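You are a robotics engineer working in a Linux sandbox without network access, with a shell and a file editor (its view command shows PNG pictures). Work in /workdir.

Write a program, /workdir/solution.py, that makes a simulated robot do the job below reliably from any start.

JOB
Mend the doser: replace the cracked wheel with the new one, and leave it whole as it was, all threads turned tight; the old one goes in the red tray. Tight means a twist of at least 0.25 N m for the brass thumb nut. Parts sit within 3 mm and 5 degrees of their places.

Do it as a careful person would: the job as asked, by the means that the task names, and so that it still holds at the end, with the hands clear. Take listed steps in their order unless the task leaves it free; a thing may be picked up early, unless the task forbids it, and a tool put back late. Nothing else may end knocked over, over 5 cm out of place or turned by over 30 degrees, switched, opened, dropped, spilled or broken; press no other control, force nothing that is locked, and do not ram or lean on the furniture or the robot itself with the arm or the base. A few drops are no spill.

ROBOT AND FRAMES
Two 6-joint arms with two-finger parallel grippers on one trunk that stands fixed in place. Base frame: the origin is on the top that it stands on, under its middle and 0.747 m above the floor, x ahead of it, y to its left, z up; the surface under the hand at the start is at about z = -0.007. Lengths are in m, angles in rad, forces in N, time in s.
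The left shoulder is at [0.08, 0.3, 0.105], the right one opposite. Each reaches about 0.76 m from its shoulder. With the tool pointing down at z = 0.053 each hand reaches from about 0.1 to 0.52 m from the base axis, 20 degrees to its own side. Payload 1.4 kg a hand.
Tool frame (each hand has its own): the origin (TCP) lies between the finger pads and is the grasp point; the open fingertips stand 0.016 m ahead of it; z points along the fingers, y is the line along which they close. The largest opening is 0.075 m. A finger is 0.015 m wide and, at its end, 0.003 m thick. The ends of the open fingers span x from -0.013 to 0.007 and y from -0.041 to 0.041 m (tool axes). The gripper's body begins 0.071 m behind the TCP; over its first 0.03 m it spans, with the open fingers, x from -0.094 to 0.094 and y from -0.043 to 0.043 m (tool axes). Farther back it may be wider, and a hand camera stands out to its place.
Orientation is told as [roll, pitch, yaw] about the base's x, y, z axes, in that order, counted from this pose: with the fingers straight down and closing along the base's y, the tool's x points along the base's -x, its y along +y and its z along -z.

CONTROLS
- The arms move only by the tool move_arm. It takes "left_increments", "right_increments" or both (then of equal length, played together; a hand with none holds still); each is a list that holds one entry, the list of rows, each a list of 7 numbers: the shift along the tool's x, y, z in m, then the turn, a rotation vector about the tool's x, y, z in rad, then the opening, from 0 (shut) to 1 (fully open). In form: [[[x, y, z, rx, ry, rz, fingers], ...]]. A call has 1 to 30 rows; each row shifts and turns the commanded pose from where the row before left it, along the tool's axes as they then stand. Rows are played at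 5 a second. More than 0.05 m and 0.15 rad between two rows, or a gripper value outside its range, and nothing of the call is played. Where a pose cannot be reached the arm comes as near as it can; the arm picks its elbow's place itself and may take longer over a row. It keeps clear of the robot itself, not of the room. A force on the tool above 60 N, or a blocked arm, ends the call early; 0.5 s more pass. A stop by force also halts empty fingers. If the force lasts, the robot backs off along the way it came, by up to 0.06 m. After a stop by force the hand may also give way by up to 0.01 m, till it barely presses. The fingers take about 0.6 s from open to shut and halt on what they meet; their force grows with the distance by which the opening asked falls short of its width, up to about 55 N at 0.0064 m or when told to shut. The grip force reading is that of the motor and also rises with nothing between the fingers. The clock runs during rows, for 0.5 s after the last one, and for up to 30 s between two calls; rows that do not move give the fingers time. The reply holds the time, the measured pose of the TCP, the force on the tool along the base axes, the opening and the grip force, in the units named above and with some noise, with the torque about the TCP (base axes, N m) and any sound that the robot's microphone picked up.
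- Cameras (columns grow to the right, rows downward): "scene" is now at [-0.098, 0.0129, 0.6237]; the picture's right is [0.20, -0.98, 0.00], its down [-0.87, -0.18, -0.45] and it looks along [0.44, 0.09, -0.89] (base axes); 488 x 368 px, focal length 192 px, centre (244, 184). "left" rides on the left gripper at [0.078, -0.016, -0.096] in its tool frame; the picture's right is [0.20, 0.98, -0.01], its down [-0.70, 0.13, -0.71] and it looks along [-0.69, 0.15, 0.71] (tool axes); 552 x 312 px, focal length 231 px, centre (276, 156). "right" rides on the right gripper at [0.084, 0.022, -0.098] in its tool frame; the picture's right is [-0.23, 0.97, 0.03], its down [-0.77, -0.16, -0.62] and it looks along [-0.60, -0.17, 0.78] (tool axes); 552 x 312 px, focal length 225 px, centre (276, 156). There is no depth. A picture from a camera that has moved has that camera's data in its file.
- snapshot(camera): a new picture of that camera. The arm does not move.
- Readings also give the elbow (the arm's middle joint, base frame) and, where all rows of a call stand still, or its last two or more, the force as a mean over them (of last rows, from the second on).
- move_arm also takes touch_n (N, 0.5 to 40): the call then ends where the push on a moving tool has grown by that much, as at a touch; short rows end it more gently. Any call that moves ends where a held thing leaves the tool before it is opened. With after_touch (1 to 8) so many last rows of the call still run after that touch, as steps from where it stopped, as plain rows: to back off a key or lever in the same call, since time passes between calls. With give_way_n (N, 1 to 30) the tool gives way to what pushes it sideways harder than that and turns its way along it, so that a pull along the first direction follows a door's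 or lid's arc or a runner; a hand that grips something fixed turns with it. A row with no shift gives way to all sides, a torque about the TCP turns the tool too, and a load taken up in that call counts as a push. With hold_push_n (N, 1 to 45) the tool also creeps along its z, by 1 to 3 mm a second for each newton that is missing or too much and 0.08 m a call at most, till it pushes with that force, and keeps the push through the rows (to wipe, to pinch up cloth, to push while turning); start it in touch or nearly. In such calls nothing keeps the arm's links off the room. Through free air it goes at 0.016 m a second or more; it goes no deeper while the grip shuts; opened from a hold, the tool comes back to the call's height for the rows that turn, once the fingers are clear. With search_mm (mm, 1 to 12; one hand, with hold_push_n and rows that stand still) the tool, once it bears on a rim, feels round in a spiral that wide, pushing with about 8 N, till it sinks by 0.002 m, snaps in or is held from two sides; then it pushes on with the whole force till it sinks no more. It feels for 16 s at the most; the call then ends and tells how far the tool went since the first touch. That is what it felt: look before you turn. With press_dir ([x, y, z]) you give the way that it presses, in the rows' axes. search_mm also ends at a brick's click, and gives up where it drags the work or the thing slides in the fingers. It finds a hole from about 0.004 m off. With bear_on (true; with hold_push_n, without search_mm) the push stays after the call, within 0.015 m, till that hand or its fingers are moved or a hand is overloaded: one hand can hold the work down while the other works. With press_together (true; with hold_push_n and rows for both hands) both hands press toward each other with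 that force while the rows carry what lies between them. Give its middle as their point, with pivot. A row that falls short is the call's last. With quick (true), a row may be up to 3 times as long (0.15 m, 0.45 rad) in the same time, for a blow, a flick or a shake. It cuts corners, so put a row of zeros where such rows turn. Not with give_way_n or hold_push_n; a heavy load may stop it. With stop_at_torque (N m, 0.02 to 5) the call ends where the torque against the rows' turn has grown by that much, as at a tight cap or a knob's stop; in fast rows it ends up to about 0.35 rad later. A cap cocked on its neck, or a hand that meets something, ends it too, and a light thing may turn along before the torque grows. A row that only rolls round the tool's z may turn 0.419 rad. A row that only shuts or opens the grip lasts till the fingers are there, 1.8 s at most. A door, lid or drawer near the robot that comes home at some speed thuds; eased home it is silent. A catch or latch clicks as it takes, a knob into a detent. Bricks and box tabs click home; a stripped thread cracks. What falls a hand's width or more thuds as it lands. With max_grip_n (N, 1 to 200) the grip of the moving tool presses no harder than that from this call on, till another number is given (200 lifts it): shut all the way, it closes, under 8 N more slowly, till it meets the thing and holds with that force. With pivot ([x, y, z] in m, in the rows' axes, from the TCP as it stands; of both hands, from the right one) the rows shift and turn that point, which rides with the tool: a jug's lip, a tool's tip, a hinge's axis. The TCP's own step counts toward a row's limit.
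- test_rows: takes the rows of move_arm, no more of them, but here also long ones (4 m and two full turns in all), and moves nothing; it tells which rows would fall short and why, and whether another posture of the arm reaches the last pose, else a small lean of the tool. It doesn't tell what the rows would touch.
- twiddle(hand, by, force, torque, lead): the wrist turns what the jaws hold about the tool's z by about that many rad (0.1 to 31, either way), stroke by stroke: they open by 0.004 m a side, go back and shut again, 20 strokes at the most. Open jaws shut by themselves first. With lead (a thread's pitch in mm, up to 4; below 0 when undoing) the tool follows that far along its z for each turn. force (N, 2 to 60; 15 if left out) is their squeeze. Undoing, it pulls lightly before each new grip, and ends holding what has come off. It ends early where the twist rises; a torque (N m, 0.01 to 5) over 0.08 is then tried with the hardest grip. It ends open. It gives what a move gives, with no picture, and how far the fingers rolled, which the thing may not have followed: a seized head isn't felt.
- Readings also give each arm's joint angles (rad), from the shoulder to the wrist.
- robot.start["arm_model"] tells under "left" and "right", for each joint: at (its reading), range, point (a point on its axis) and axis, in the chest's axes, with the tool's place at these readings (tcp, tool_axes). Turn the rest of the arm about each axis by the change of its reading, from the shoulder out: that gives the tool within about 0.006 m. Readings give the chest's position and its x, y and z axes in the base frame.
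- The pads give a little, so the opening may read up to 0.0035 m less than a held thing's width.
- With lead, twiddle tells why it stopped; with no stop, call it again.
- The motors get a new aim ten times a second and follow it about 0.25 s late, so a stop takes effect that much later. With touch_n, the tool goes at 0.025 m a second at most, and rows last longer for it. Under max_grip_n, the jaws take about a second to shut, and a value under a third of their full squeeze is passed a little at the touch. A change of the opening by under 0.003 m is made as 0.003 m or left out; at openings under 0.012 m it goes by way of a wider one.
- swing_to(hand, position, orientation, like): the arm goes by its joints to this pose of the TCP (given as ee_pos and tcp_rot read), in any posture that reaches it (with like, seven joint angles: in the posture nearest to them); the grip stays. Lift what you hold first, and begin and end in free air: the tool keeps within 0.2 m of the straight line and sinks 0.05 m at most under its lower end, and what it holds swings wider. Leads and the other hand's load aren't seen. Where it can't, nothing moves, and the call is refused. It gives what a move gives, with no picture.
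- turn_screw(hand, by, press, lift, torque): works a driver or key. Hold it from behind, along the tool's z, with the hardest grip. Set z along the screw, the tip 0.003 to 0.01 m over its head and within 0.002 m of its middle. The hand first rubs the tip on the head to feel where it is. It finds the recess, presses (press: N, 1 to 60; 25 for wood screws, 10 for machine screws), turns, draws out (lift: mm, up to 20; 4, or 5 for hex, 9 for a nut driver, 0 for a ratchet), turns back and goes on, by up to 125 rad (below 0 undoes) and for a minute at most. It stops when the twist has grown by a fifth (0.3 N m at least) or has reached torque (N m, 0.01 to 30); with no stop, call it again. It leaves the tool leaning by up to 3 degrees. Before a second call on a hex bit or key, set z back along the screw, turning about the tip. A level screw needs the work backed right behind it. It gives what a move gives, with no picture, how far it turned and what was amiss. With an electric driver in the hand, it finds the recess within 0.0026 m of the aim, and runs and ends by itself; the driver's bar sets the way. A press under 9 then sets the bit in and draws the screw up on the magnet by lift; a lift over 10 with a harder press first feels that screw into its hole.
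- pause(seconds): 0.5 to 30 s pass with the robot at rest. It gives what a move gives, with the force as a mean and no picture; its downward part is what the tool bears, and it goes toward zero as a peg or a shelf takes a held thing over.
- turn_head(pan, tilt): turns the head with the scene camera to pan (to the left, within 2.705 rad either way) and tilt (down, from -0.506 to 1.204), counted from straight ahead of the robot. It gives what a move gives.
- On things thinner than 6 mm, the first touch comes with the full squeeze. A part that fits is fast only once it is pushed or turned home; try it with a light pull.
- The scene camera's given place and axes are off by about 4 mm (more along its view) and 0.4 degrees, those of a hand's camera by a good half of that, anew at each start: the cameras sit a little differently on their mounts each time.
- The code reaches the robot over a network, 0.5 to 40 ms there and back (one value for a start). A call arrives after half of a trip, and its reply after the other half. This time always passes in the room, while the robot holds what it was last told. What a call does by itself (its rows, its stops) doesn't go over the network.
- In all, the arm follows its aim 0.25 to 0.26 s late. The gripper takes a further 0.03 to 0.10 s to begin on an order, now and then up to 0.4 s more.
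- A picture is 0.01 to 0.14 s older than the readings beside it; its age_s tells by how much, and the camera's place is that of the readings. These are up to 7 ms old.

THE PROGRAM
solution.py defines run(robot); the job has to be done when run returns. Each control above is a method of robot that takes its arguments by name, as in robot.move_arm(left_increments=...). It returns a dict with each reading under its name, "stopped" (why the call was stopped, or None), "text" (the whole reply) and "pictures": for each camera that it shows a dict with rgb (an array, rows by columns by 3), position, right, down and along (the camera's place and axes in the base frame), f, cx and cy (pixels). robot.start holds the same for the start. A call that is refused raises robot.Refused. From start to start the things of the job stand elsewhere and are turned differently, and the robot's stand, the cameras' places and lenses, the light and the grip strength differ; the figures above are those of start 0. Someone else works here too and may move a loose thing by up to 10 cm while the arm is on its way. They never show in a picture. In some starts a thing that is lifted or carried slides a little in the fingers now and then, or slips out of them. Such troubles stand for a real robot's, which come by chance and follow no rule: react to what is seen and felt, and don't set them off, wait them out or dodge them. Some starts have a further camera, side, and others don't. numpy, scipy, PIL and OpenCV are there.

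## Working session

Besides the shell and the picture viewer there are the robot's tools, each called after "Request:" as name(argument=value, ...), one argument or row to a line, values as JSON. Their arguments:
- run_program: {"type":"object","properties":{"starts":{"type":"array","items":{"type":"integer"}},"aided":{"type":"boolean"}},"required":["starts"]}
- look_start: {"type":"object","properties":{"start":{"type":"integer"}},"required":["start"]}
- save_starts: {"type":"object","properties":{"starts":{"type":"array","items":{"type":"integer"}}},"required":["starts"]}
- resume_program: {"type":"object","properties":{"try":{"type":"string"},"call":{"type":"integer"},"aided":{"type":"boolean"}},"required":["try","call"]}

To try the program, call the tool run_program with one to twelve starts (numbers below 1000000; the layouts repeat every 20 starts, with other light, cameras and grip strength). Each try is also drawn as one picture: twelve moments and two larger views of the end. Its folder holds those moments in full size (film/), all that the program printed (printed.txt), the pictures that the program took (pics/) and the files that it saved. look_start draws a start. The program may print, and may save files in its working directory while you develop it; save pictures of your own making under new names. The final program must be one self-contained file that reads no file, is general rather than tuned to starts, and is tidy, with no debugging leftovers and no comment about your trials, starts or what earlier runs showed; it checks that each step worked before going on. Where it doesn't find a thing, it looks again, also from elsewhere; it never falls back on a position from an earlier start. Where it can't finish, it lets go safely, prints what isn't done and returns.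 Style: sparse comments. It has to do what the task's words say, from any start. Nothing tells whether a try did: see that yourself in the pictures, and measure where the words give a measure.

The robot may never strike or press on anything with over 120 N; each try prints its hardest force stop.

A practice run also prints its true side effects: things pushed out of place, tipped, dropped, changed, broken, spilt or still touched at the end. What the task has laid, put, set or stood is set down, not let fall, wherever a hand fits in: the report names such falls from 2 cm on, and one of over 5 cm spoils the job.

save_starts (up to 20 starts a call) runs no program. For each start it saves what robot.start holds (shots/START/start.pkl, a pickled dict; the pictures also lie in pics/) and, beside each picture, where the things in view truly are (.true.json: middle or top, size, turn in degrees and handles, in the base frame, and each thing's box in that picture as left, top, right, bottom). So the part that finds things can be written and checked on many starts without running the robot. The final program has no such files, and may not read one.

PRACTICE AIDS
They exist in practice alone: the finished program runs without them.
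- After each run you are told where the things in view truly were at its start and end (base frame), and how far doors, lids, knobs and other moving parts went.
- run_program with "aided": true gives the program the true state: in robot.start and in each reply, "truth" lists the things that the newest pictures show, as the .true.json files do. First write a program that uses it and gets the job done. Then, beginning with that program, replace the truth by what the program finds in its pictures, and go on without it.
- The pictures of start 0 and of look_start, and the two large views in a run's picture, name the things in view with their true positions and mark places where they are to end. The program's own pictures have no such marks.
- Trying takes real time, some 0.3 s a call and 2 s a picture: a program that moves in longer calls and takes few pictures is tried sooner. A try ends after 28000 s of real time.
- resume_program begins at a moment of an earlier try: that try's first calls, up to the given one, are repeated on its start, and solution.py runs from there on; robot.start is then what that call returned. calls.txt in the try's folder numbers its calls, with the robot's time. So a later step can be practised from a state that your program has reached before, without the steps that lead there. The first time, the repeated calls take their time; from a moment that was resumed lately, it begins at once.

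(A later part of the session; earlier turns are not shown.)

```bash
cd /workdir && ls && wc -l src/*.py && cat build.sh final.sh && cat src/a_base.py src/d_arm.py
```

```text
__pycache__
build.sh
data
dev
final.sh
pics
runs
shots
solution.py
src
start0
summ.py
  159 src/a_base.py
  230 src/b_vision.py
   73 src/c_shapes.py
  217 src/d_arm.py
  265 src/e_scene.py
  146 src/f_plan.py
  619 src/g_job.py
 1709 total
#!/bin/bash
# build.sh [RESUME-tuple] [LAST] [extra file]
cd /workdir; { cat src/*.py dev/tail.py; echo "RESUME=${1:-None}; LAST=${2:-None}"; [ -n "$3" ] && cat "$3"; } > solution.py; python -m py_compile solution.py
#!/bin/bash
cd /workdir; cat src/*.py | grep -vE '^\s*note\(' > solution.py; python -m py_compile solution.py; grep -nE 'note\(|traceback|pickle|open\(' solution.py; wc -l solution.py; python -m pyflakes solution.py 2>/dev/null
"""Replaces the doser's cracked wheel, guided by the hand cameras."""
import copy
from collections import namedtuple
from itertools import product

import cv2
import numpy as np
from scipy import ndimage
from scipy.linalg import block_diag
from scipy.spatial.transform import Rotation

MM = 1e-3
UP = np.array([0.0, 0.0, 1.0])
Record = namedtuple("Record", "arm q seen unit weight")


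class Failed(Exception):
    """A step that could not be done."""


# ---------------------------------------------------------------- poses

def rot(v):
    angle = np.sqrt(v[0] ** 2 + v[1] ** 2 + v[2] ** 2)
    if angle < 1e-12:
        return np.eye(3)
    x, y, z = np.asarray(v) / angle
    k = np.array([[0, -z, y], [z, 0, -x], [-y, x, 0]])
    return np.eye(3) + np.sin(angle) * k + (1 - np.cos(angle)) * k @ k


def rotvec(R):
    v = np.array([R[2, 1] - R[1, 2], R[0, 2] - R[2, 0], R[1, 0] - R[0, 1]]) / 2
    sin, cos = np.linalg.norm(v), (np.trace(R) - 1) / 2
    if cos < -0.9:
        return Rotation.from_matrix(R).as_rotvec()
    return v * (np.arctan2(sin, cos) / sin) if sin > 1e-9 else v


def pose(p=(0, 0, 0), turn=(0, 0, 0)):
    T = np.eye(4)
    T[:3, :3], T[:3, 3] = rot(turn), p
    return T


def inv(T):
    out = np.eye(4)
    out[:3, :3], out[:3, 3] = T[:3, :3].T, -T[:3, 3] @ T[:3, :3]
    return out


def apply(T, points):
    return np.asarray(points) @ T[:3, :3].T + T[:3, 3]


def nudged(T, shift=(0, 0, 0), turn=(0, 0, 0)):
    """T shifted, and turned about its own origin, both in the outer axes."""
    out = T.copy()
    out[:3, :3] = rot(turn) @ T[:3, :3]
    out[:3, 3] += shift
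    return out


def raised(T, dz):
    return nudged(T, UP * dz)


def gap(A, B):
    """The shift and turn that nudge A onto B."""
    return np.r_[B[:3, 3] - A[:3, 3], rotvec(B[:3, :3] @ A[:3, :3].T)]


def between(A, B, share):
    d = gap(A, B) * share
    return nudged(A, d[:3], d[3:])


def heading(v):
    return np.arctan2(v[1], v[0])


def direction(angle):
    return np.array([np.cos(angle), np.sin(angle), 0.0])


def wrap(angle, period=2 * np.pi):
    return (angle + period / 2) % period - period / 2


def norm(v):
    return float(np.linalg.norm(v))


def is_upright(T):
    return bool(T[2, 2] > 0.9)


def lean(hand):
    """How far the fingers point away from straight down."""
    return float(np.arccos(np.clip(-hand[2, 2], -1, 1)))


def tool_pose(p, yaw, pitch=0.0):
    """Fingers down, the camera looking along yaw; pitch swings the fingertips forward."""
    T = pose(p, UP * yaw) @ pose(turn=(0, -pitch, 0))
    return T @ np.diag([-1.0, 1, -1, 1])


def jacobian(f, x, step=1e-6):
    y = f(x)
    return y, np.stack([(f(x + step * e) - y) / step for e in np.eye(len(x))], axis=1)


class Chain:
    """Kinematics of one arm."""
    JOINTS = [0, 1, 3, 4, 5, 6]

    def __init__(self, start, side):
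        model, chest = start["arm_model"][side], np.array(start["chest position"])
        self.at = np.array(model["at"])[self.JOINTS]
        self.low, self.high = np.array(model["range"])[self.JOINTS].T
        self.points = np.array(model["point"])[self.JOINTS] + chest
        axes = np.array(model["axis"])[self.JOINTS]
        self.axes = axes / np.linalg.norm(axes, axis=1, keepdims=True)
        turn = Rotation.from_matrix(np.array(model["tool_axes"]).T).as_rotvec()
        self.tool = pose(np.array(model["tcp"]) + chest, turn)
        self.base = self.points[0]
        self.cross = np.array([np.cross(np.eye(3), a) for a in self.axes])
        self.square = self.cross @ self.cross

    def links(self, q):
        d = (q - self.at)[:, None, None]
        steps = np.tile(np.eye(4), (6, 1, 1))
        steps[:, :3, :3] += np.sin(d) * self.cross + (1 - np.cos(d)) * self.square
        steps[:, :3, 3] = self.points - (steps[:, :3, :3] @ self.points[:, :, None])[:, :, 0]
        for i in range(1, 6):
            steps[i] = steps[i - 1] @ steps[i]
        return steps

    def fk(self, q):
        return self.links(q)[5] @ self.tool

    def motion(self, q):
        """The tool's pose and its rate of change with each joint."""
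        links = self.links(q)
        T = links[5] @ self.tool
        axes = (links[:, :3, :3] @ self.axes[:, :, None])[:, :, 0]
        points = (links[:, :3, :3] @ self.points[:, :, None])[:, :, 0] + links[:, :3, 3]
        return T, np.vstack([np.cross(axes, T[:3, 3] - points).T, axes.T])

    def ik(self, T, q):
        for _ in range(25):
            now, J = self.motion(q)
            error = gap(now, T)
            if np.abs(error).max() < 1e-5:
                return q
            step = np.linalg.solve(J.T @ J + 1e-6 * np.eye(6), J.T @ error)
            q = q + step * min(1.0, 0.6 / np.abs(step).max())
        return None


# ---------------------------------------------------------------- arms

def shifted(twists, start, end):
    """Twists about the point start, told about the point end."""
    return np.vstack([twists[:3] + np.cross(twists[3:].T, end - start).T, twists[3:]])


def eased(count):
    t = np.arange(1, count + 1) / count
    return t * t * (3 - 2 * t)


class Arm:
    """One arm with its camera, and a model of how far the hand is from its readings.

    errors: six joint offsets, three sags, the foot's shift and tilt, the hand's shift and turn.
    """
    BAND = np.array([6.5, 11, 9, 8.5, 8.5, 7.5]) * MM
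    STIFFNESS = np.array([80, 80, 80, 10, 10, 10])
    PLAY = np.array([1.8, 0.5, 0, 1.1, 1.4, 0.7]) * MM
    USUAL = np.array([3, 4, -3, 0, 0, 0, -15, 0, 0, 1.5, 0, -3, 0, -15, -0.9, 0, -0.3, 0, 0, 0]) * MM
    SPREAD = np.diag([10, 12, 12, 55, 35, 45, 25, 25, 25, 3, 3, 3, 5, 7, 0.7, 0.6, 0.7, 3, 3, 3]) * MM
    SPREAD[[9, 11], 3] = np.array([0.21, -0.07]) * SPREAD[3, 3]

    def __init__(self, robot, side):
        self.robot, self.side, self.chain = robot, side, Chain(robot.start, side)
        self.errors, self.gain, self.q, self.heard = self.USUAL, np.ones(6), self.chain.at, ""
        self.read(robot.start, np.zeros(6))
        self.opening, self.command, self.stopped = self.width, self.q, None
        self.rest, self.bad_postures = self.q, []
        picture = robot.start["pictures"].get(side) or robot.snapshot(camera=side)["pictures"][side]
        axes = np.array([picture["right"], picture["down"], picture["along"]]).T
        self.mount = inv(self.told) @ pose(picture["position"], Rotation.from_matrix(axes).as_rotvec())
        self.first_view = HandView(picture, self)

    def call(self, control, **arguments):
        reply = getattr(self.robot, control)(**arguments)
        self.heard += "".join(line for line in reply["text"].splitlines() if line.startswith("heard"))
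        return reply

    def read(self, reply, ways):
        def get(name):
            return np.array(reply[f"{self.side}_{name}"], float)

        turn = Rotation.from_euler("xyz", get("tcp_rot")).as_rotvec()
        self.told = pose(get("ee_pos"), turn) @ np.diag([-1.0, 1, -1, 1])
        coarse = get("joint angles")[Chain.JOINTS]
        motors = self.chain.ik(self.told, coarse)
        motors = coarse if motors is None else motors
        self.q = np.clip(self.q - 10 * ways, motors - self.PLAY, motors + self.PLAY)
        self.width, self.force, self.torque = float(get("gripper_width")), get("force"), get("wrist_torque")

    def frames(self):
        e = self.errors
        return pose(e[9:12], [e[12], e[13], 0]), pose(e[14:17], e[17:])

    def bend(self, q):
        return self.errors[:6] + np.r_[0, self.errors[6:9] * self.chain.motion(q)[1][2, 1:4], 0, 0]

    def hand(self, q=None):
        q = self.q if q is None else q
        foot, tool = self.frames()
        return foot @ self.chain.fk(q + self.bend(q)) @ tool

    def hand_rates(self, q):
        """How the hand's pose changes with each of the errors."""
        T, J = self.chain.motion(q + self.errors[:6])
        foot = shifted(np.eye(6), np.zeros(3), T[:3, 3])[:, :5]
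        return np.c_[J, J[:, 1:4] * J[2, 1:4], foot, np.kron(np.eye(2), T[:3, :3])]

    def bearing(self, p):
        return heading(p[:2] - self.chain.base[:2])

    def margin(self, q):
        """How far the joints are from their ends, and the camera from folding onto the forearm."""
        if q is None:
            return -1.0
        return min(*(q - self.chain.low), *(self.chain.high - q), 1.51 + 0.12 * abs(q[5]) - q[3] - self.errors[3])

    def joints(self, T, seed=None):
        """The joint angles that bring the hand to T, or None."""
        if seed is None:
            bearing = self.bearing(T[:3, 3])
            seed = np.array([bearing, 0.2, 1.4, 1.4, np.pi / 2, wrap(heading(-T[:3, 0]) - bearing)])
            seed[[0, 5]] *= np.sign(self.chain.axes[[0, 5], 2])
        foot, tool = self.frames()
        q = self.chain.ik(inv(foot) @ T @ inv(tool), seed)
        if q is not None:
            q = q - self.bend(q - self.errors[:6])
        return q if self.margin(q) > 0.025 else None

    def reach(self, T, seed=None):
        """Joint angles for T, with the hand leaning outward as far as it has to."""
        axis = np.cross(direction(self.bearing(T[:3, 3])), UP)
        for angle in np.linspace(0, 1.05, 29) ** 1.4:
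            q = self.joints(nudged(T, turn=axis * angle), seed)
            if q is not None:
                return q
        raise Failed(f"the {self.side} arm cannot reach {T[:3, 3].round(2)}")

    def play(self, path, openings=None, free=True, push=0.0, **options):
        """Follows joint angles. Each command leads by what friction and a downward push hold back."""
        openings = np.broadcast_to(self.opening if openings is None else openings, len(path))
        q, ways, rows, T = self.q, np.zeros(6), [], self.chain.fk(self.command)
        for goal, opening in zip(path, openings):
            moves = (np.abs(goal - q) > 0.9 * MM) | (ways * (goal - q) > 0)
            ways, q = np.where(moves, np.sign(goal - q), ways), np.where(moves, goal, q)
            command = q + ways * self.BAND - push * self.chain.motion(q)[1][2] / self.STIFFNESS
            command = np.clip(command, self.chain.low + 0.01, self.chain.high - 0.01)
            step = inv(T) @ self.chain.fk(command)
            T = T @ step
            rows.append([*step[:3, 3], *rotvec(step[:3, :3]), np.clip(opening / WIDEST, 0, 1)])
        for batch in np.array_split(np.round(rows, 7), 1 + (len(rows) - 1) // 30):
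            if (np.linalg.norm(batch[:, :6].reshape(-1, 2, 3), axis=2) > [0.049, 0.148]).any():
                options["quick"] = True
            reply = self.call("move_arm", **{f"{self.side}_increments": [batch.tolist()]}, **options)
            self.stopped = reply["stopped"] or ("out of reach" if "out of reach" in reply["text"] else None)
            if self.stopped:
                break
        self.read(reply, ways)
        self.opening, self.command = openings[-1], self.q if self.stopped else command
        if self.stopped:
            self.gain = np.ones(6)
            if free or "left the tool" in self.stopped:
                raise Failed(f"the {self.side} arm was stopped: {self.stopped}")
        elif free:
            # The robot does not tell its commanded pose; where the free arm comes to rest does.
            command = command + self.gain * (self.q - q) * np.abs(ways)
            self.command = np.clip(command, self.q - 2 * self.BAND, self.q + 2 * self.BAND)
            self.gain = np.maximum(self.gain / (1 + self.gain * np.abs(ways)), 0.25)

    def swing(self, *goals, opening=None):
        """Moves through joint angles, easing in and out."""
        knots = np.array([self.q, *goals])
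        steps = [max(norm(gap(self.hand(a), self.hand(b))[:3]) / 0.035, np.abs(a - b)[[0, 4, 5]].sum() / 0.24,
                     np.abs(a - b).max() / 0.2, 1e-3) for a, b in zip(knots, knots[1:])]
        ends = np.cumsum([0, *steps])
        times = eased(int(ends[-1]) + 2) * ends[-1]
        self.play(np.array([np.interp(times, ends, angles) for angles in knots.T]).T, opening)

    def follow(self, poses, openings=None, **options):
        path = [self.q]
        for T in poses:
            path.append(self.reach(T, path[-1]))
        self.play(path[1:], openings, **options)

    def line(self, goal, pace=10 * MM, opening=None, **options):
        start = self.hand()
        d = gap(start, goal)
        count = int(max(norm(d[:3]) / pace, norm(d[3:]) / 0.09)) + 1
        self.follow([between(start, goal, share) for share in eased(count)], opening, **options)

    def grip(self, opening):
        self.play([self.q, self.q], [self.opening, opening], free=opening > 0)

    def twist(self):
        self.read(self.call("pause", seconds=0.5), np.zeros(6))
        return self.torque[2]

    def body(self, width):
        """Points all over the hand and its camera, in the tool's axes."""
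        camera = apply(self.mount, [(x, y, z) for x in (-0.026, 0.026) for y in (-0.026, 0.026) for z in (-0.034, 0.004)])
        shares = np.linspace(0, 1, 7)[:, None, None, None]
        points = np.vstack([(hull * shares + hull[:, None] * (1 - shares)).reshape(-1, 3)
                            for hull in hand_hulls(width) + [camera]])
        cells = points // np.where(points[:, 2:] > -0.02, 4 * MM, 12 * MM)
        return points[np.unique(np.c_[cells, points[:, 2] > -0.02], axis=0, return_index=True)[1]]

    def look(self):
        return HandView(self.call("snapshot", camera=self.side)["pictures"][self.side], self)

    def preview(self, width, load=()):
        """A view for trying out what the camera would see with this opening and load."""
        view = copy.copy(self.first_view)
        view.width_read = width
        return view.place(load)

    def find_mount(self, views):
        """Places the camera on its bracket by where the fingers appear."""
        shifts = np.stack(np.meshgrid(*[np.arange(-9, 10) * MM] * 3), -1).reshape(-1, 3)
        nominal, scores, outlines = self.mount, 0, []
        for view in views:
            view.T = nominal
            view.blank_out([])
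            outlines.append(finger_shape(view.width_read, nominal[:3, 3]).outline(nominal[:3, 3]))
            uv = view.project(outlines[-1][0] - shifts[:, None])
            scores = scores + view.edginess(uv, view.normals(*outlines[-1])[1]).sum(axis=1)
        prior = np.diag(np.repeat([2.5 * MM, 0.003], 3) ** -2.0)
        x = np.r_[shifts[scores.argmax()], 0, 0, 0]
        for reach in (6, 4, 3, 2, 2, 2):
            H, b = prior.copy(), -prior @ x
            for view, (points, tangents) in zip(views, outlines):
                view.T = nudged(nominal, x[:3], x[3:])
                uv, normals = view.normals(points, tangents)
                offsets, found = view.edges_near(uv, normals, reach)
                weights = found * view.shows(points) / (1 + (5 * offsets / reach) ** 2)
                J = -view.rates(points, normals, view.T[:3, 3])
                H, b = H + J.T * weights @ J, b + J.T * weights @ offsets
            x = x + np.linalg.solve(H, b)
        self.mount = nudged(nominal, x[:3], x[3:])
        for view in views:
            view.place()


class HandView(View):
    def __init__(self, picture, arm):
        super().__init__(picture, None)
        self.arm, self.q, self.width_read = arm, arm.q, arm.width
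        self.place()

    def place(self, load=()):
        self.hand = self.arm.hand(self.q)
        self.T = self.hand @ self.arm.mount
        self.blank_out([apply(self.hand, hull) for hull in [*hand_hulls(self.width_read), *load]])
        return self
```

```bash
cd /workdir && cat src/e_scene.py src/f_plan.py
```

```text
# ---------------------------------------------------------------- finding things

CELL = 5 * MM
TINTS = {
    "orange": lambda red, yellow, light: (red > 0.33) & (red < 1.2) & (yellow > 0.1),
    "red": lambda red, yellow, light: (red > 0.4) & (yellow < 0.7 * red),
    "yellow": lambda red, yellow, light: (yellow > 0.6) & (yellow > 1.5 * red) & (red > -0.05),
    "brown": lambda red, yellow, light: (red > 0.15) & (red < 0.95) & (yellow > 0.12) & (yellow < 0.3 + red),
    "brass": lambda red, yellow, light: np.clip(1.3 * (red + yellow), 0, 1.2),
    "black": lambda red, yellow, light: light < 0.55,
}


def tinted(view, tint, points):
    rgb = view.image[view.pixels(view.project(points))].clip(0)
    r, g, b = np.moveaxis(np.log(rgb + 12), -1, 0)
    light = rgb.max(axis=-1) / np.median(view.image[::4, ::4][view.free[::4, ::4]].max(axis=1))
    return TINTS[tint](r - g, g - b, light) * view.shows(points)


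def smooth_regions(view, points):
    """For each point, the number of the picture's edgeless region that it lies in (or 0), and its colour."""
    image = np.log(cv2.GaussianBlur(view.image, (0, 0), 1.3) + 25)
    slope = np.sqrt(sum((d ** 2).sum(axis=2) for d in np.gradient(image, axis=(0, 1))))
    smooth = (slope < 0.012 + 1.5 * np.median(slope[view.free])) & view.free
    pixels = view.pixels(view.project(points))
    return ndimage.label(ndimage.binary_erosion(smooth, np.ones((3, 3))))[0][pixels], image[pixels]


def depth_in(cells):
    return ndimage.distance_transform_edt(cells) * CELL


def level_grid(middle, reach, pitch, z):
    steps = np.arange(-reach, reach, pitch)
    return np.stack(np.meshgrid(middle[0] + steps, middle[1] + steps, [z], indexing="ij"), -1)[:, :, 0]


def loose(xy=0.0, z=0.0, tilt=0.0, yaw=0.0):
    return np.diag([xy, xy, z, tilt, tilt, yaw])


def joined(*spreads):
    return np.linalg.cholesky(sum(s @ s.T for s in spreads) + 1e-12 * np.eye(6))


class Thing:
    """Has a patch (x, z, radius) of one tint, and looks the same every period of yaw (0: any yaw)."""

    def __init__(self, name, shape, tint, patch, period):
        self.name, self.shape, self.tint, self.period = name, shape, tint, period
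        self.patch = np.array(patch, float)
        self.radius, self.height = np.hypot(*shape.marks[:, :2].T).max(), shape.marks[:, 2].max()
        self.T, self.seated, self.upset, self.mistaken = None, False, False, []
        self.proof = 0.42 if shape is COVER else 0.6


class Part(Thing):
    """A part of the doser, gripped at handle (x, z, width), that goes over a pin (y, top) down to z."""

    def __init__(self, name, shape, tint, patch, period, handle, pin, z):
        super().__init__(name, shape, tint, patch, period)
        self.handle, self.width = np.array([handle[0], 0, handle[1]]), handle[2]
        self.seat, self.depth, self.seated = np.array([0, pin[0], z]), pin[1] - z, True


class Scene:
    """Where things are. Every sighting of the doser also refines the arms' errors."""

    def __init__(self, arms):
        self.arms, self.records = arms, []
        self.doser, self.unit, self.table = None, 1.04 * MM, -5 * MM
        self.basis = block_diag(np.diag([0.1, 0.1, 6 * MM, 1, 0.04]), *[Arm.SPREAD] * len(arms))
        self.x, self.doubt = np.zeros(len(self.basis)), self.basis
        self.old, self.new = [
            Part(name, WHEEL, tint, (0, 11, 50), np.pi / 3, (0, 29.5, 22.3), (0, SPINDLE_TOP), 53.9)
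            for name, tint in (("cracked wheel", "brown"), ("new wheel", "yellow"))]
        self.cover = Part("cover", COVER, "orange", (HOPPER_X, 52, 19), 2 * np.pi, (HOPPER_X, 38, 37.6),
                          (0, SPINDLE_TOP), 65.7)
        self.nuts = [Part(f"{which} thumb nut", NUT, "brass", (0, 11, 13), 0, (0, 18, 23.7), (y, STUD_TOP), 70.2)
                     for which, y in (("left", STUD_Y), ("right", -STUD_Y))]
        self.knob = Part("knob", KNOB, "black", (0, 12, 18), 0, (0, 18.5, 30), (0, SPINDLE_TOP), 86.6)
        self.tray = Thing("red tray", TRAY, "red", (0, 12, 85), np.pi)
        self.parts, self.new.seated = [self.old, self.new, self.cover, *self.nuts, self.knob], False
        self.ground, self.tone = level_grid((0.25, 0), 0.8, CELL, self.table), None
        self.votes = self.room = self.heights = np.zeros(self.ground.shape[:2])

    def size(self, thing):
        return MM if thing is self.tray else self.unit

    def seat(self, part, doser=None):
        return (self.doser if doser is None else doser) @ pose(part.seat * self.unit)

    def bottom(self, part, T):
        return apply(T, part.shape.marks[:, :3] * self.unit)[:, 2].min()

    def rests(self, thing):
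        """The tilts, and the levels over the table, at which a thing may be lying."""
        if not thing.upset:
            return [(0, 0)]
        tilts = (0, np.pi / 2, np.pi) if thing is self.knob else (0, 0.73, np.pi / 2, np.pi)
        return list(product(tilts, (0, self.nuts[0].seat[2] * self.unit)))

    def nearest_first(self):
        return sorted(self.arms, key=lambda arm: norm(arm.chain.base - self.doser[:3, 3]))

    def lying(self, without=None):
        return [t for t in [self.tray, *self.parts] if t is not without and t.T is not None and not t.seated]

    def standing(self, without=None):
        """The shapes and poses of the doser and of the things on the table."""
        things = [(thing.shape * self.size(thing), thing.T) for thing in self.lying(without)]
        return [(self.assembly(without) * self.unit, self.doser), *things]

    def obstacles(self, arm, without=None, floor=0.0):
        """A function that tells how far points stay from all that this arm has to keep clear of."""
        # The robot keeps off its trunk by its readings, so the trunk also counts where they put it.
        q = arm.reach(tool_pose((0.08, 0.25 * arm.chain.base[1], 0.03), arm.bearing(UP)))
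        dx, dy = (arm.hand(q) - arm.chain.fk(q))[:2, 3]
        posts = [(0, 0, 0.04, 0.065), (-0.01, 0, 0.7, 0.05), (dx, dy, 0.045, 0.07), (dx - 0.01, dy, 0.7, 0.04)]
        for other in self.arms:
            x, y = other.chain.base[:2]
            posts += [(x, y, 0.2, 0.05)] + [(x, y + dy, 0.065, 0.05) for dy in (-0.08, -0.04, 0.04, 0.08)]
            if other is not arm:
                posts += [(*p, 0.6, 0.11) for p in np.linspace((x, y), other.hand(other.rest)[:2, 3], 3)[1:]]
        for shape, T in self.standing(without):
            if T is self.tray.T:
                posts += [(*p, 6 * MM) for p in apply(T, shape.marks[shape.marks[:, 2] > 0.01, :3])]
            else:
                posts += list(np.c_[apply(T, shape.solids[:, [0, 1, 4]]), shape.solids[:, 2]])
        posts, heights = np.array(posts), self.table + np.maximum(self.heights, floor)

        def clearance(points):
            x, y, top, radius = posts.T
            beside = np.hypot(points[:, :1] - x, points[:, 1:2] - y) - radius
            i, j, _ = ((points - self.ground[0, 0]) / CELL).round().astype(int).clip(0, len(heights) - 1).T
            return min(np.maximum(beside, points[:, 2:] - top).min(), (points[:, 2] - heights[i, j]).min())

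        return clearance

    def map_table(self, views):
        """Finds the bare table and, from what covers it behind the doser, how high the leaflet may stand."""
        self.ground[..., 2] = self.table
        x, y, _ = np.moveaxis(apply(inv(self.doser), self.ground) / self.unit, -1, 0)
        off_plate = np.maximum(abs(x - 5) - 60, abs(y) - 92)
        ring, regions = (off_plate > 8) & (off_plate < 35), [smooth_regions(view, self.ground) for view in views]
        if self.tone is None:
            self.tone = np.median(np.vstack([colours[ring & (labels > 0)] for labels, colours in regions]), axis=0)
        for view, (labels, colours) in zip(views, regions):
            near = view.shows(self.ground) & (np.linalg.norm(self.ground - view.T[:3, 3], axis=-1) < 0.6)
            cast = colours - self.tone
            alike = near & (np.ptp(cast, axis=-1) < 0.12) & (abs(cast.mean(axis=-1)) < 0.5)
            sizes, agreeing = [np.bincount(labels[cells], minlength=labels.max() + 1) for cells in (near, alike)]
            table = (agreeing > 0.6 * sizes) & (sizes > 600)
            self.votes = self.votes + (table[labels] & (labels > 0) & alike) - 0.24 * near
        labels = ndimage.label(ndimage.binary_opening((self.votes > 0) & (off_plate > 0), iterations=2))[0]
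        bare = np.isin(labels, labels[ring & (labels > 0)])
        for thing in self.lying():
            bare |= self.distances(thing.T[:3, 3]) < thing.radius * self.size(thing) + 0.015
        core = depth_in(~bare & (x > 92)) > 0.04
        depth = 0.04 + depth_in(core) - depth_in(~core)
        self.room, self.heights = depth_in(bare), np.minimum(0.1 + 2 * depth, 0.3) * (depth > -0.015)

    def distances(self, point):
        return np.linalg.norm(self.ground[..., :2] - point[:2], axis=-1)

    def assembly(self, without=None):
        """The doser's shape with the parts that are on it."""
        on = [part for part in self.parts if part.seated and part is not without]
        shape = HOUSING
        for part in [self.cover, *self.nuts, self.knob]:
            if part in on:
                shape += part.shape.at(*part.seat)
            elif part is not self.cover:
                shape += SPINDLE if part is self.knob else STUD.at(0, part.seat[1], 0)
        if self.old in on or self.new in on:
            shape += Shape([circle(0, 0, 84.5, 11.15, 22)], [(0, 0, 11.15, 70, 84.5), (0, 0, 49, 54, 64.5)])
        return shape

    def columns(self, arm):
        return 5 + len(Arm.USUAL) * self.arms.index(arm) + np.arange(len(Arm.USUAL))

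    def rates(self, view, origin):
        rates = np.zeros((6, len(self.x)))
        rates[2, 2] = 1
        rates[:, self.columns(view.arm)] = -shifted(view.arm.hand_rates(view.q), view.arm.hand(view.q)[:3, 3], origin)
        return rates

    def doser_rates(self, view):
        rates = self.rates(view, self.doser[:3, 3])
        rates[[0, 1, 5], [0, 1, 3]] = 1
        rates[:3, 4] = apply(view.arm.hand(view.q), view.arm.mount[:3, 3]) - self.doser[:3, 3]
        return rates

    def jitter(self, view, origin):
        return shifted(loose(0.5 * MM, 0.4 * MM, 0.0025, 0.0025), view.hand[:3, 3], origin)

    def spread(self, view, origin):
        """How far off a thing that stands at a known place may appear."""
        return joined(self.rates(view, origin) @ self.doubt, self.jitter(view, origin))

    def learn(self, sighting):
        view = sighting.view
        if self.doser is None:
            self.doser = self.first = pose([*sighting.T[:2, 3], self.table], UP * heading(sighting.T[:3, 0]))
        jitter = self.jitter(view, sighting.T[:3, 3])
        weight = np.linalg.inv(2 * np.linalg.inv(sighting.information + np.eye(6)) + jitter @ jitter.T)
        self.records.append(Record(view.arm, view.q, inv(view.T) @ sighting.T, self.unit, weight))
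        for _ in range(3):
            H, b = np.eye(len(self.x)), -self.x
            for record in self.records:
                seen = record.seen.copy()
                seen[:3, 3] *= self.unit / record.unit
                miss = gap(self.doser, record.arm.hand(record.q) @ record.arm.mount @ seen)
                J, weight = self.doser_rates(record) @ self.basis, record.weight
                if sum(other.arm is record.arm for other in self.records) > 3:
                    weight = weight / (1 + miss @ weight @ miss / 30)
                H, b = H + J.T @ weight @ J, b + J.T @ weight @ miss
            self.x = self.x + np.linalg.solve(H, b)
            values = self.basis @ self.x
            self.doser = nudged(self.first, values[:3], UP * values[3])
            self.table, self.unit = self.doser[2, 3], 1.04 * MM * np.exp(values[4])
            for arm in self.arms:
                arm.errors = Arm.USUAL + values[self.columns(arm)]
        self.doubt = self.basis @ np.linalg.cholesky(np.linalg.inv(H))

    def sight_doser(self, view, others=(), without=None, slack=2.0):
        spread = joined(self.doser_rates(view) @ self.doubt, slack * self.jitter(view, self.doser[:3, 3]))
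        seen = locate(view, self.assembly(without) * self.unit, self.doser, spread, others)
        return seen if seen.support > 0.45 and seen.count > 70 else None

    def patches(self, view, part, middle, reach, height):
        """The places at this height where the picture has most nearly the part's patch of colour."""
        radius = part.patch[2] * self.size(part)
        grid = level_grid(middle, reach, radius / 6, self.table + height)
        patch = tinted(view, part.tint, grid).astype(np.float32)
        worth = cv2.blur(patch, (11, 11)) - 1.2 * cv2.blur(patch, (25, 25))
        peaks = np.argwhere((worth == ndimage.maximum_filter(worth, 9)) & (worth > 0.2))
        places = []
        for i, j in sorted(peaks, key=lambda at: -worth[tuple(at)]):
            if all(norm(grid[i, j] - place) > radius for place in places):
                places.append(grid[i, j])
        return places[:3 if part.period else 4]

    def search(self, view, part, middle, reach, others=(), tilt=0.0, level=0.0):
        """Sightings of a part that rests at this tilt and level anywhere within reach of middle."""
        shape, (x, z, radius) = part.shape * self.size(part), part.patch * self.size(part)
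        shape, tilted, found = shape.at(-x, 0, -z), pose(turn=(0, tilt, 0)), []
        height = level + (-apply(tilted, shape.marks[:, :3])[:, 2].min() if tilt else z)
        period = 2 * np.pi if np.sin(tilt) > 0.1 else part.period
        for place in self.patches(view, part, middle, reach, height):
            spread, ray = self.spread(view, place), place - view.T[:3, 3]
            spread[:3] = np.outer(ray / ray[2], spread[2])
            spread = joined(spread, loose(1.5 * MM + radius / 10, yaw=0.07 * (period > 0)))
            guesses = [pose(place, UP * yaw) @ tilted for yaw in np.arange(0, max(period, 0.1), np.pi / 12)]
            tries = [(*best, guess) for guess in guesses for best in scan(view, shape, guess, spread, others, 3, 2500)]
            tries.sort(key=lambda entry: -entry[0])
            fits = [Sighting(view, shape, guess, spread, others, start, (6, 5, 4, 3, 3, 2, 2))
                    for _, start, guess in tries[:6]]
            if fits:
                found.append(max(fits, key=lambda fit: fit.score))
                found[-1].T = found[-1].T @ pose([-x, 0, -z])
        return sorted(found, key=lambda fit: -fit.score)


# ---------------------------------------------------------------- planning

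ROOMY, LEANEST = 15 * MM, 0.8


def turned(T, period):
    """T and the poses that do as well for a thing that repeats every period."""
    return [T @ pose(turn=UP * yaw) for yaw in np.arange(0, 2 * np.pi - 0.01, period or np.pi / 9)]


class Planner:
    """Chooses how one arm holds one part and where it lays it aside, if wary with room to spare."""

    def __init__(self, scene, arm, part, wary=True):
        self.scene, self.arm, self.part = scene, arm, part
        self.least = (2 * MM, ROOMY + 3 * MM, 0.05) if wary else (-2 * MM, 8 * MM, 0)
        self.opening = part.width * scene.unit + 12 * MM
        self.body, self.clearance = arm.body(self.opening), scene.obstacles(arm, part)
        self.view, self.doser = arm.preview(part.width * scene.unit), scene.assembly(part) * scene.unit

    def cost(self, T, grip):
        """How awkward it is to bring the part straight down to T, or up from it."""
        arm, hand, seated = self.arm, T @ grip, T[2, 3] > self.scene.table + 0.03
        lift = self.part.depth * self.scene.unit + 6 * MM if seated else 35 * MM
        low = arm.joints(hand) if lean(hand) < LEANEST else None
        high = None if low is None else arm.joints(raised(hand, lift), low)
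        if high is None:
            return np.inf
        points = apply(hand, self.body)
        points[:, 2] = np.maximum(points[:, 2], hand[2, 3] - 4 * MM)
        room, room_above = self.clearance(points), self.clearance(points[self.body[:, 2] < -0.06])
        margin = min(arm.margin(low), arm.margin(high))
        if np.less((room, room_above, margin), self.least).any():
            return np.inf
        cost = 0.15 * abs(low[5]) + np.clip([2 - room / 0.005, 1 - room_above / 0.04, 1 - margin / 0.15], 0, 2).sum()
        cost += sum(2 * np.exp(-norm(low - q) ** 2 / 0.3) for q in arm.bad_postures)
        if seated:
            self.view.T = raised(hand, lift) @ arm.mount
            held = [(self.part.shape * self.scene.unit, raised(T, lift))]
            cost += 150 / (len(self.view.visible(self.doser, self.scene.doser, held)[0]) + 1)
        return cost

    def best_of(self, goals, grip):
        costs = [self.cost(T, grip) for T in goals]
        return min(costs), goals[int(np.argmin(costs))]

    def grips(self, T):
        """The hand's poses on the part at T that are worth trying, those most in line with it first."""
        part, unit, yaws = self.part, self.scene.unit, np.arange(24) * np.pi / 12
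        if is_upright(T):
            pitches = (0, 0.15, -0.15, 0.3, -0.3, 0.45, 0.6, 0.75)
            return [tool_pose(part.handle * unit, yaw, pitch) for pitch in pitches for yaw in yaws]
        # A part that has tipped over is taken across its axis, the fingertips just over what it lies on.
        foot, grips = [*apply(T, UP * 10 * unit)[:2], self.scene.bottom(part, T) + 2 * MM], []
        for yaw, pitch in product(yaws + heading(T[:3, 2]), (0, 0.3, -0.3, 0.55, -0.55, 0.68, -0.68)):
            toe = FINGER_FACE[int(pitch < 0)]
            grips.append(inv(T) @ tool_pose(foot, yaw, pitch) @ pose(-np.array(toe) * [MM, 0, MM]))
        return sorted((grip for grip in grips if abs(grip[2, 1]) < 0.3), key=lean)

    def grip(self, T, goals=()):
        """The hand's pose on the part at T from where it can be brought to one of the goals, or None."""
        best = np.inf, None
        for grip in self.grips(T):
            cost = lean(grip) * (4 if self.part in self.scene.nuts else 2) + 30 * max(lean(grip) - LEANEST, 0)
            if cost < best[0]:
                cost += 5 * abs(grip[2, 1]) + self.cost(T, grip)
            if cost < best[0] and goals:
                cost += self.best_of(goals, grip)[0]
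            if cost < best[0]:
                best = cost, grip
        return best[1]

    def spare_places(self, grip, sideways=False):
        """Poses on bare table, well apart from other things, the best first.

        With sideways, the hand leans across the arm, so that it can take the part again from the other side.
        """
        scene, room = self.scene, self.scene.room
        for thing in [*scene.parts, scene.tray]:
            if thing is not self.part and thing.T is not None:
                room = np.minimum(room, scene.distances(thing.T[:3, 3]) - thing.radius * scene.size(thing))
        room = room - self.part.radius * scene.unit
        out = np.maximum(*[scene.distances(arm.chain.base) for arm in (self.arm, scene.nearest_first()[0])])
        worth = 25 * np.minimum(room, 0.06) - 100 * (out - 0.27) ** 2 - 2 * scene.distances(scene.doser[:3, 3])
        worth -= 8 * apply(inv(scene.doser), scene.ground)[..., 0].clip(0)
        worth[(room < 8 * MM) | (out > 0.55) | (scene.ground[..., 0] < 0.03)] = -np.inf
        found = []
        while worth.max() > -np.inf and len(found) < 6:
            cell = np.unravel_index(worth.argmax(), worth.shape)
            poses = turned(pose([*scene.ground[cell][:2], scene.table]), 0)
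            if sideways:
                poses = [T for T in poses if abs((T @ grip)[:3, 2] @ direction(self.arm.bearing(T[:3, 3]))) < 0.2]
            cost, T = self.best_of(poses, grip)
            if cost < np.inf:
                found.append((cost - worth[cell], T))
            worth[scene.distances(scene.ground[cell]) < 0.03] = -np.inf
        return [T for _, T in sorted(found, key=lambda entry: entry[0])]


def route(arm, start, goal, body, clearance):
    """Joint angles that lead up, across and down to goal, no higher than the body needs; or None."""
    def room(q):
        return clearance(apply(arm.hand(q), body))

    def column(q):
        T, rungs = arm.hand(q), [q]
        for lift in np.arange(0.012, 0.3 - T[2, 3], 0.012):
            try:
                rungs.append(arm.reach(raised(T, lift), rungs[-1]))
            except Failed:
                break
        return rungs

    def drawn_in(q, out):
        T = arm.hand(q)
        spoke = (T[:3, 3] - arm.chain.base) * [1, 1, 0]
        return arm.joints(nudged(T, spoke * min(out / norm(spoke) - 1, 0)), q)

    def crossings(a, b):
        yield [a, b]
        for out in (0.28, 0.22, 0.17):
            knots = [drawn_in(a + share * (b - a), out) for share in (0.2, 0.8)]
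            if all(q is not None for q in knots):
                yield [a, *knots, b]
        for share in (0.8, 0.6):
            yield [a, *np.array([a, b]) * [share, 1, 1, 1, 1, 1], b]

    def is_clear(a, b):
        count = int(np.abs(a - b) @ [0.5, 0.3, 0.3, 0.2, 0.2, 0.15] / 0.012) + 2
        return all(room(q) >= need for q in np.linspace(a, b, count))

    up, down = column(start), column(goal)
    need = min(ROOMY, max(map(room, up)), max(map(room, down)))
    i, j = [next(k for k, q in enumerate(side) if room(q) >= need) for side in (up, down)]
    while True:
        for knots in crossings(up[i], down[j]):
            if all(map(is_clear, knots, knots[1:])):
                return up[1:i] + knots + down[:j][::-1]
        if i + 1 < len(up) and (j + 1 == len(down) or arm.hand(up[i])[2, 3] < arm.hand(down[j])[2, 3]):
            i += 1
        elif j + 1 < len(down):
            j += 1
        else:
            return None
```

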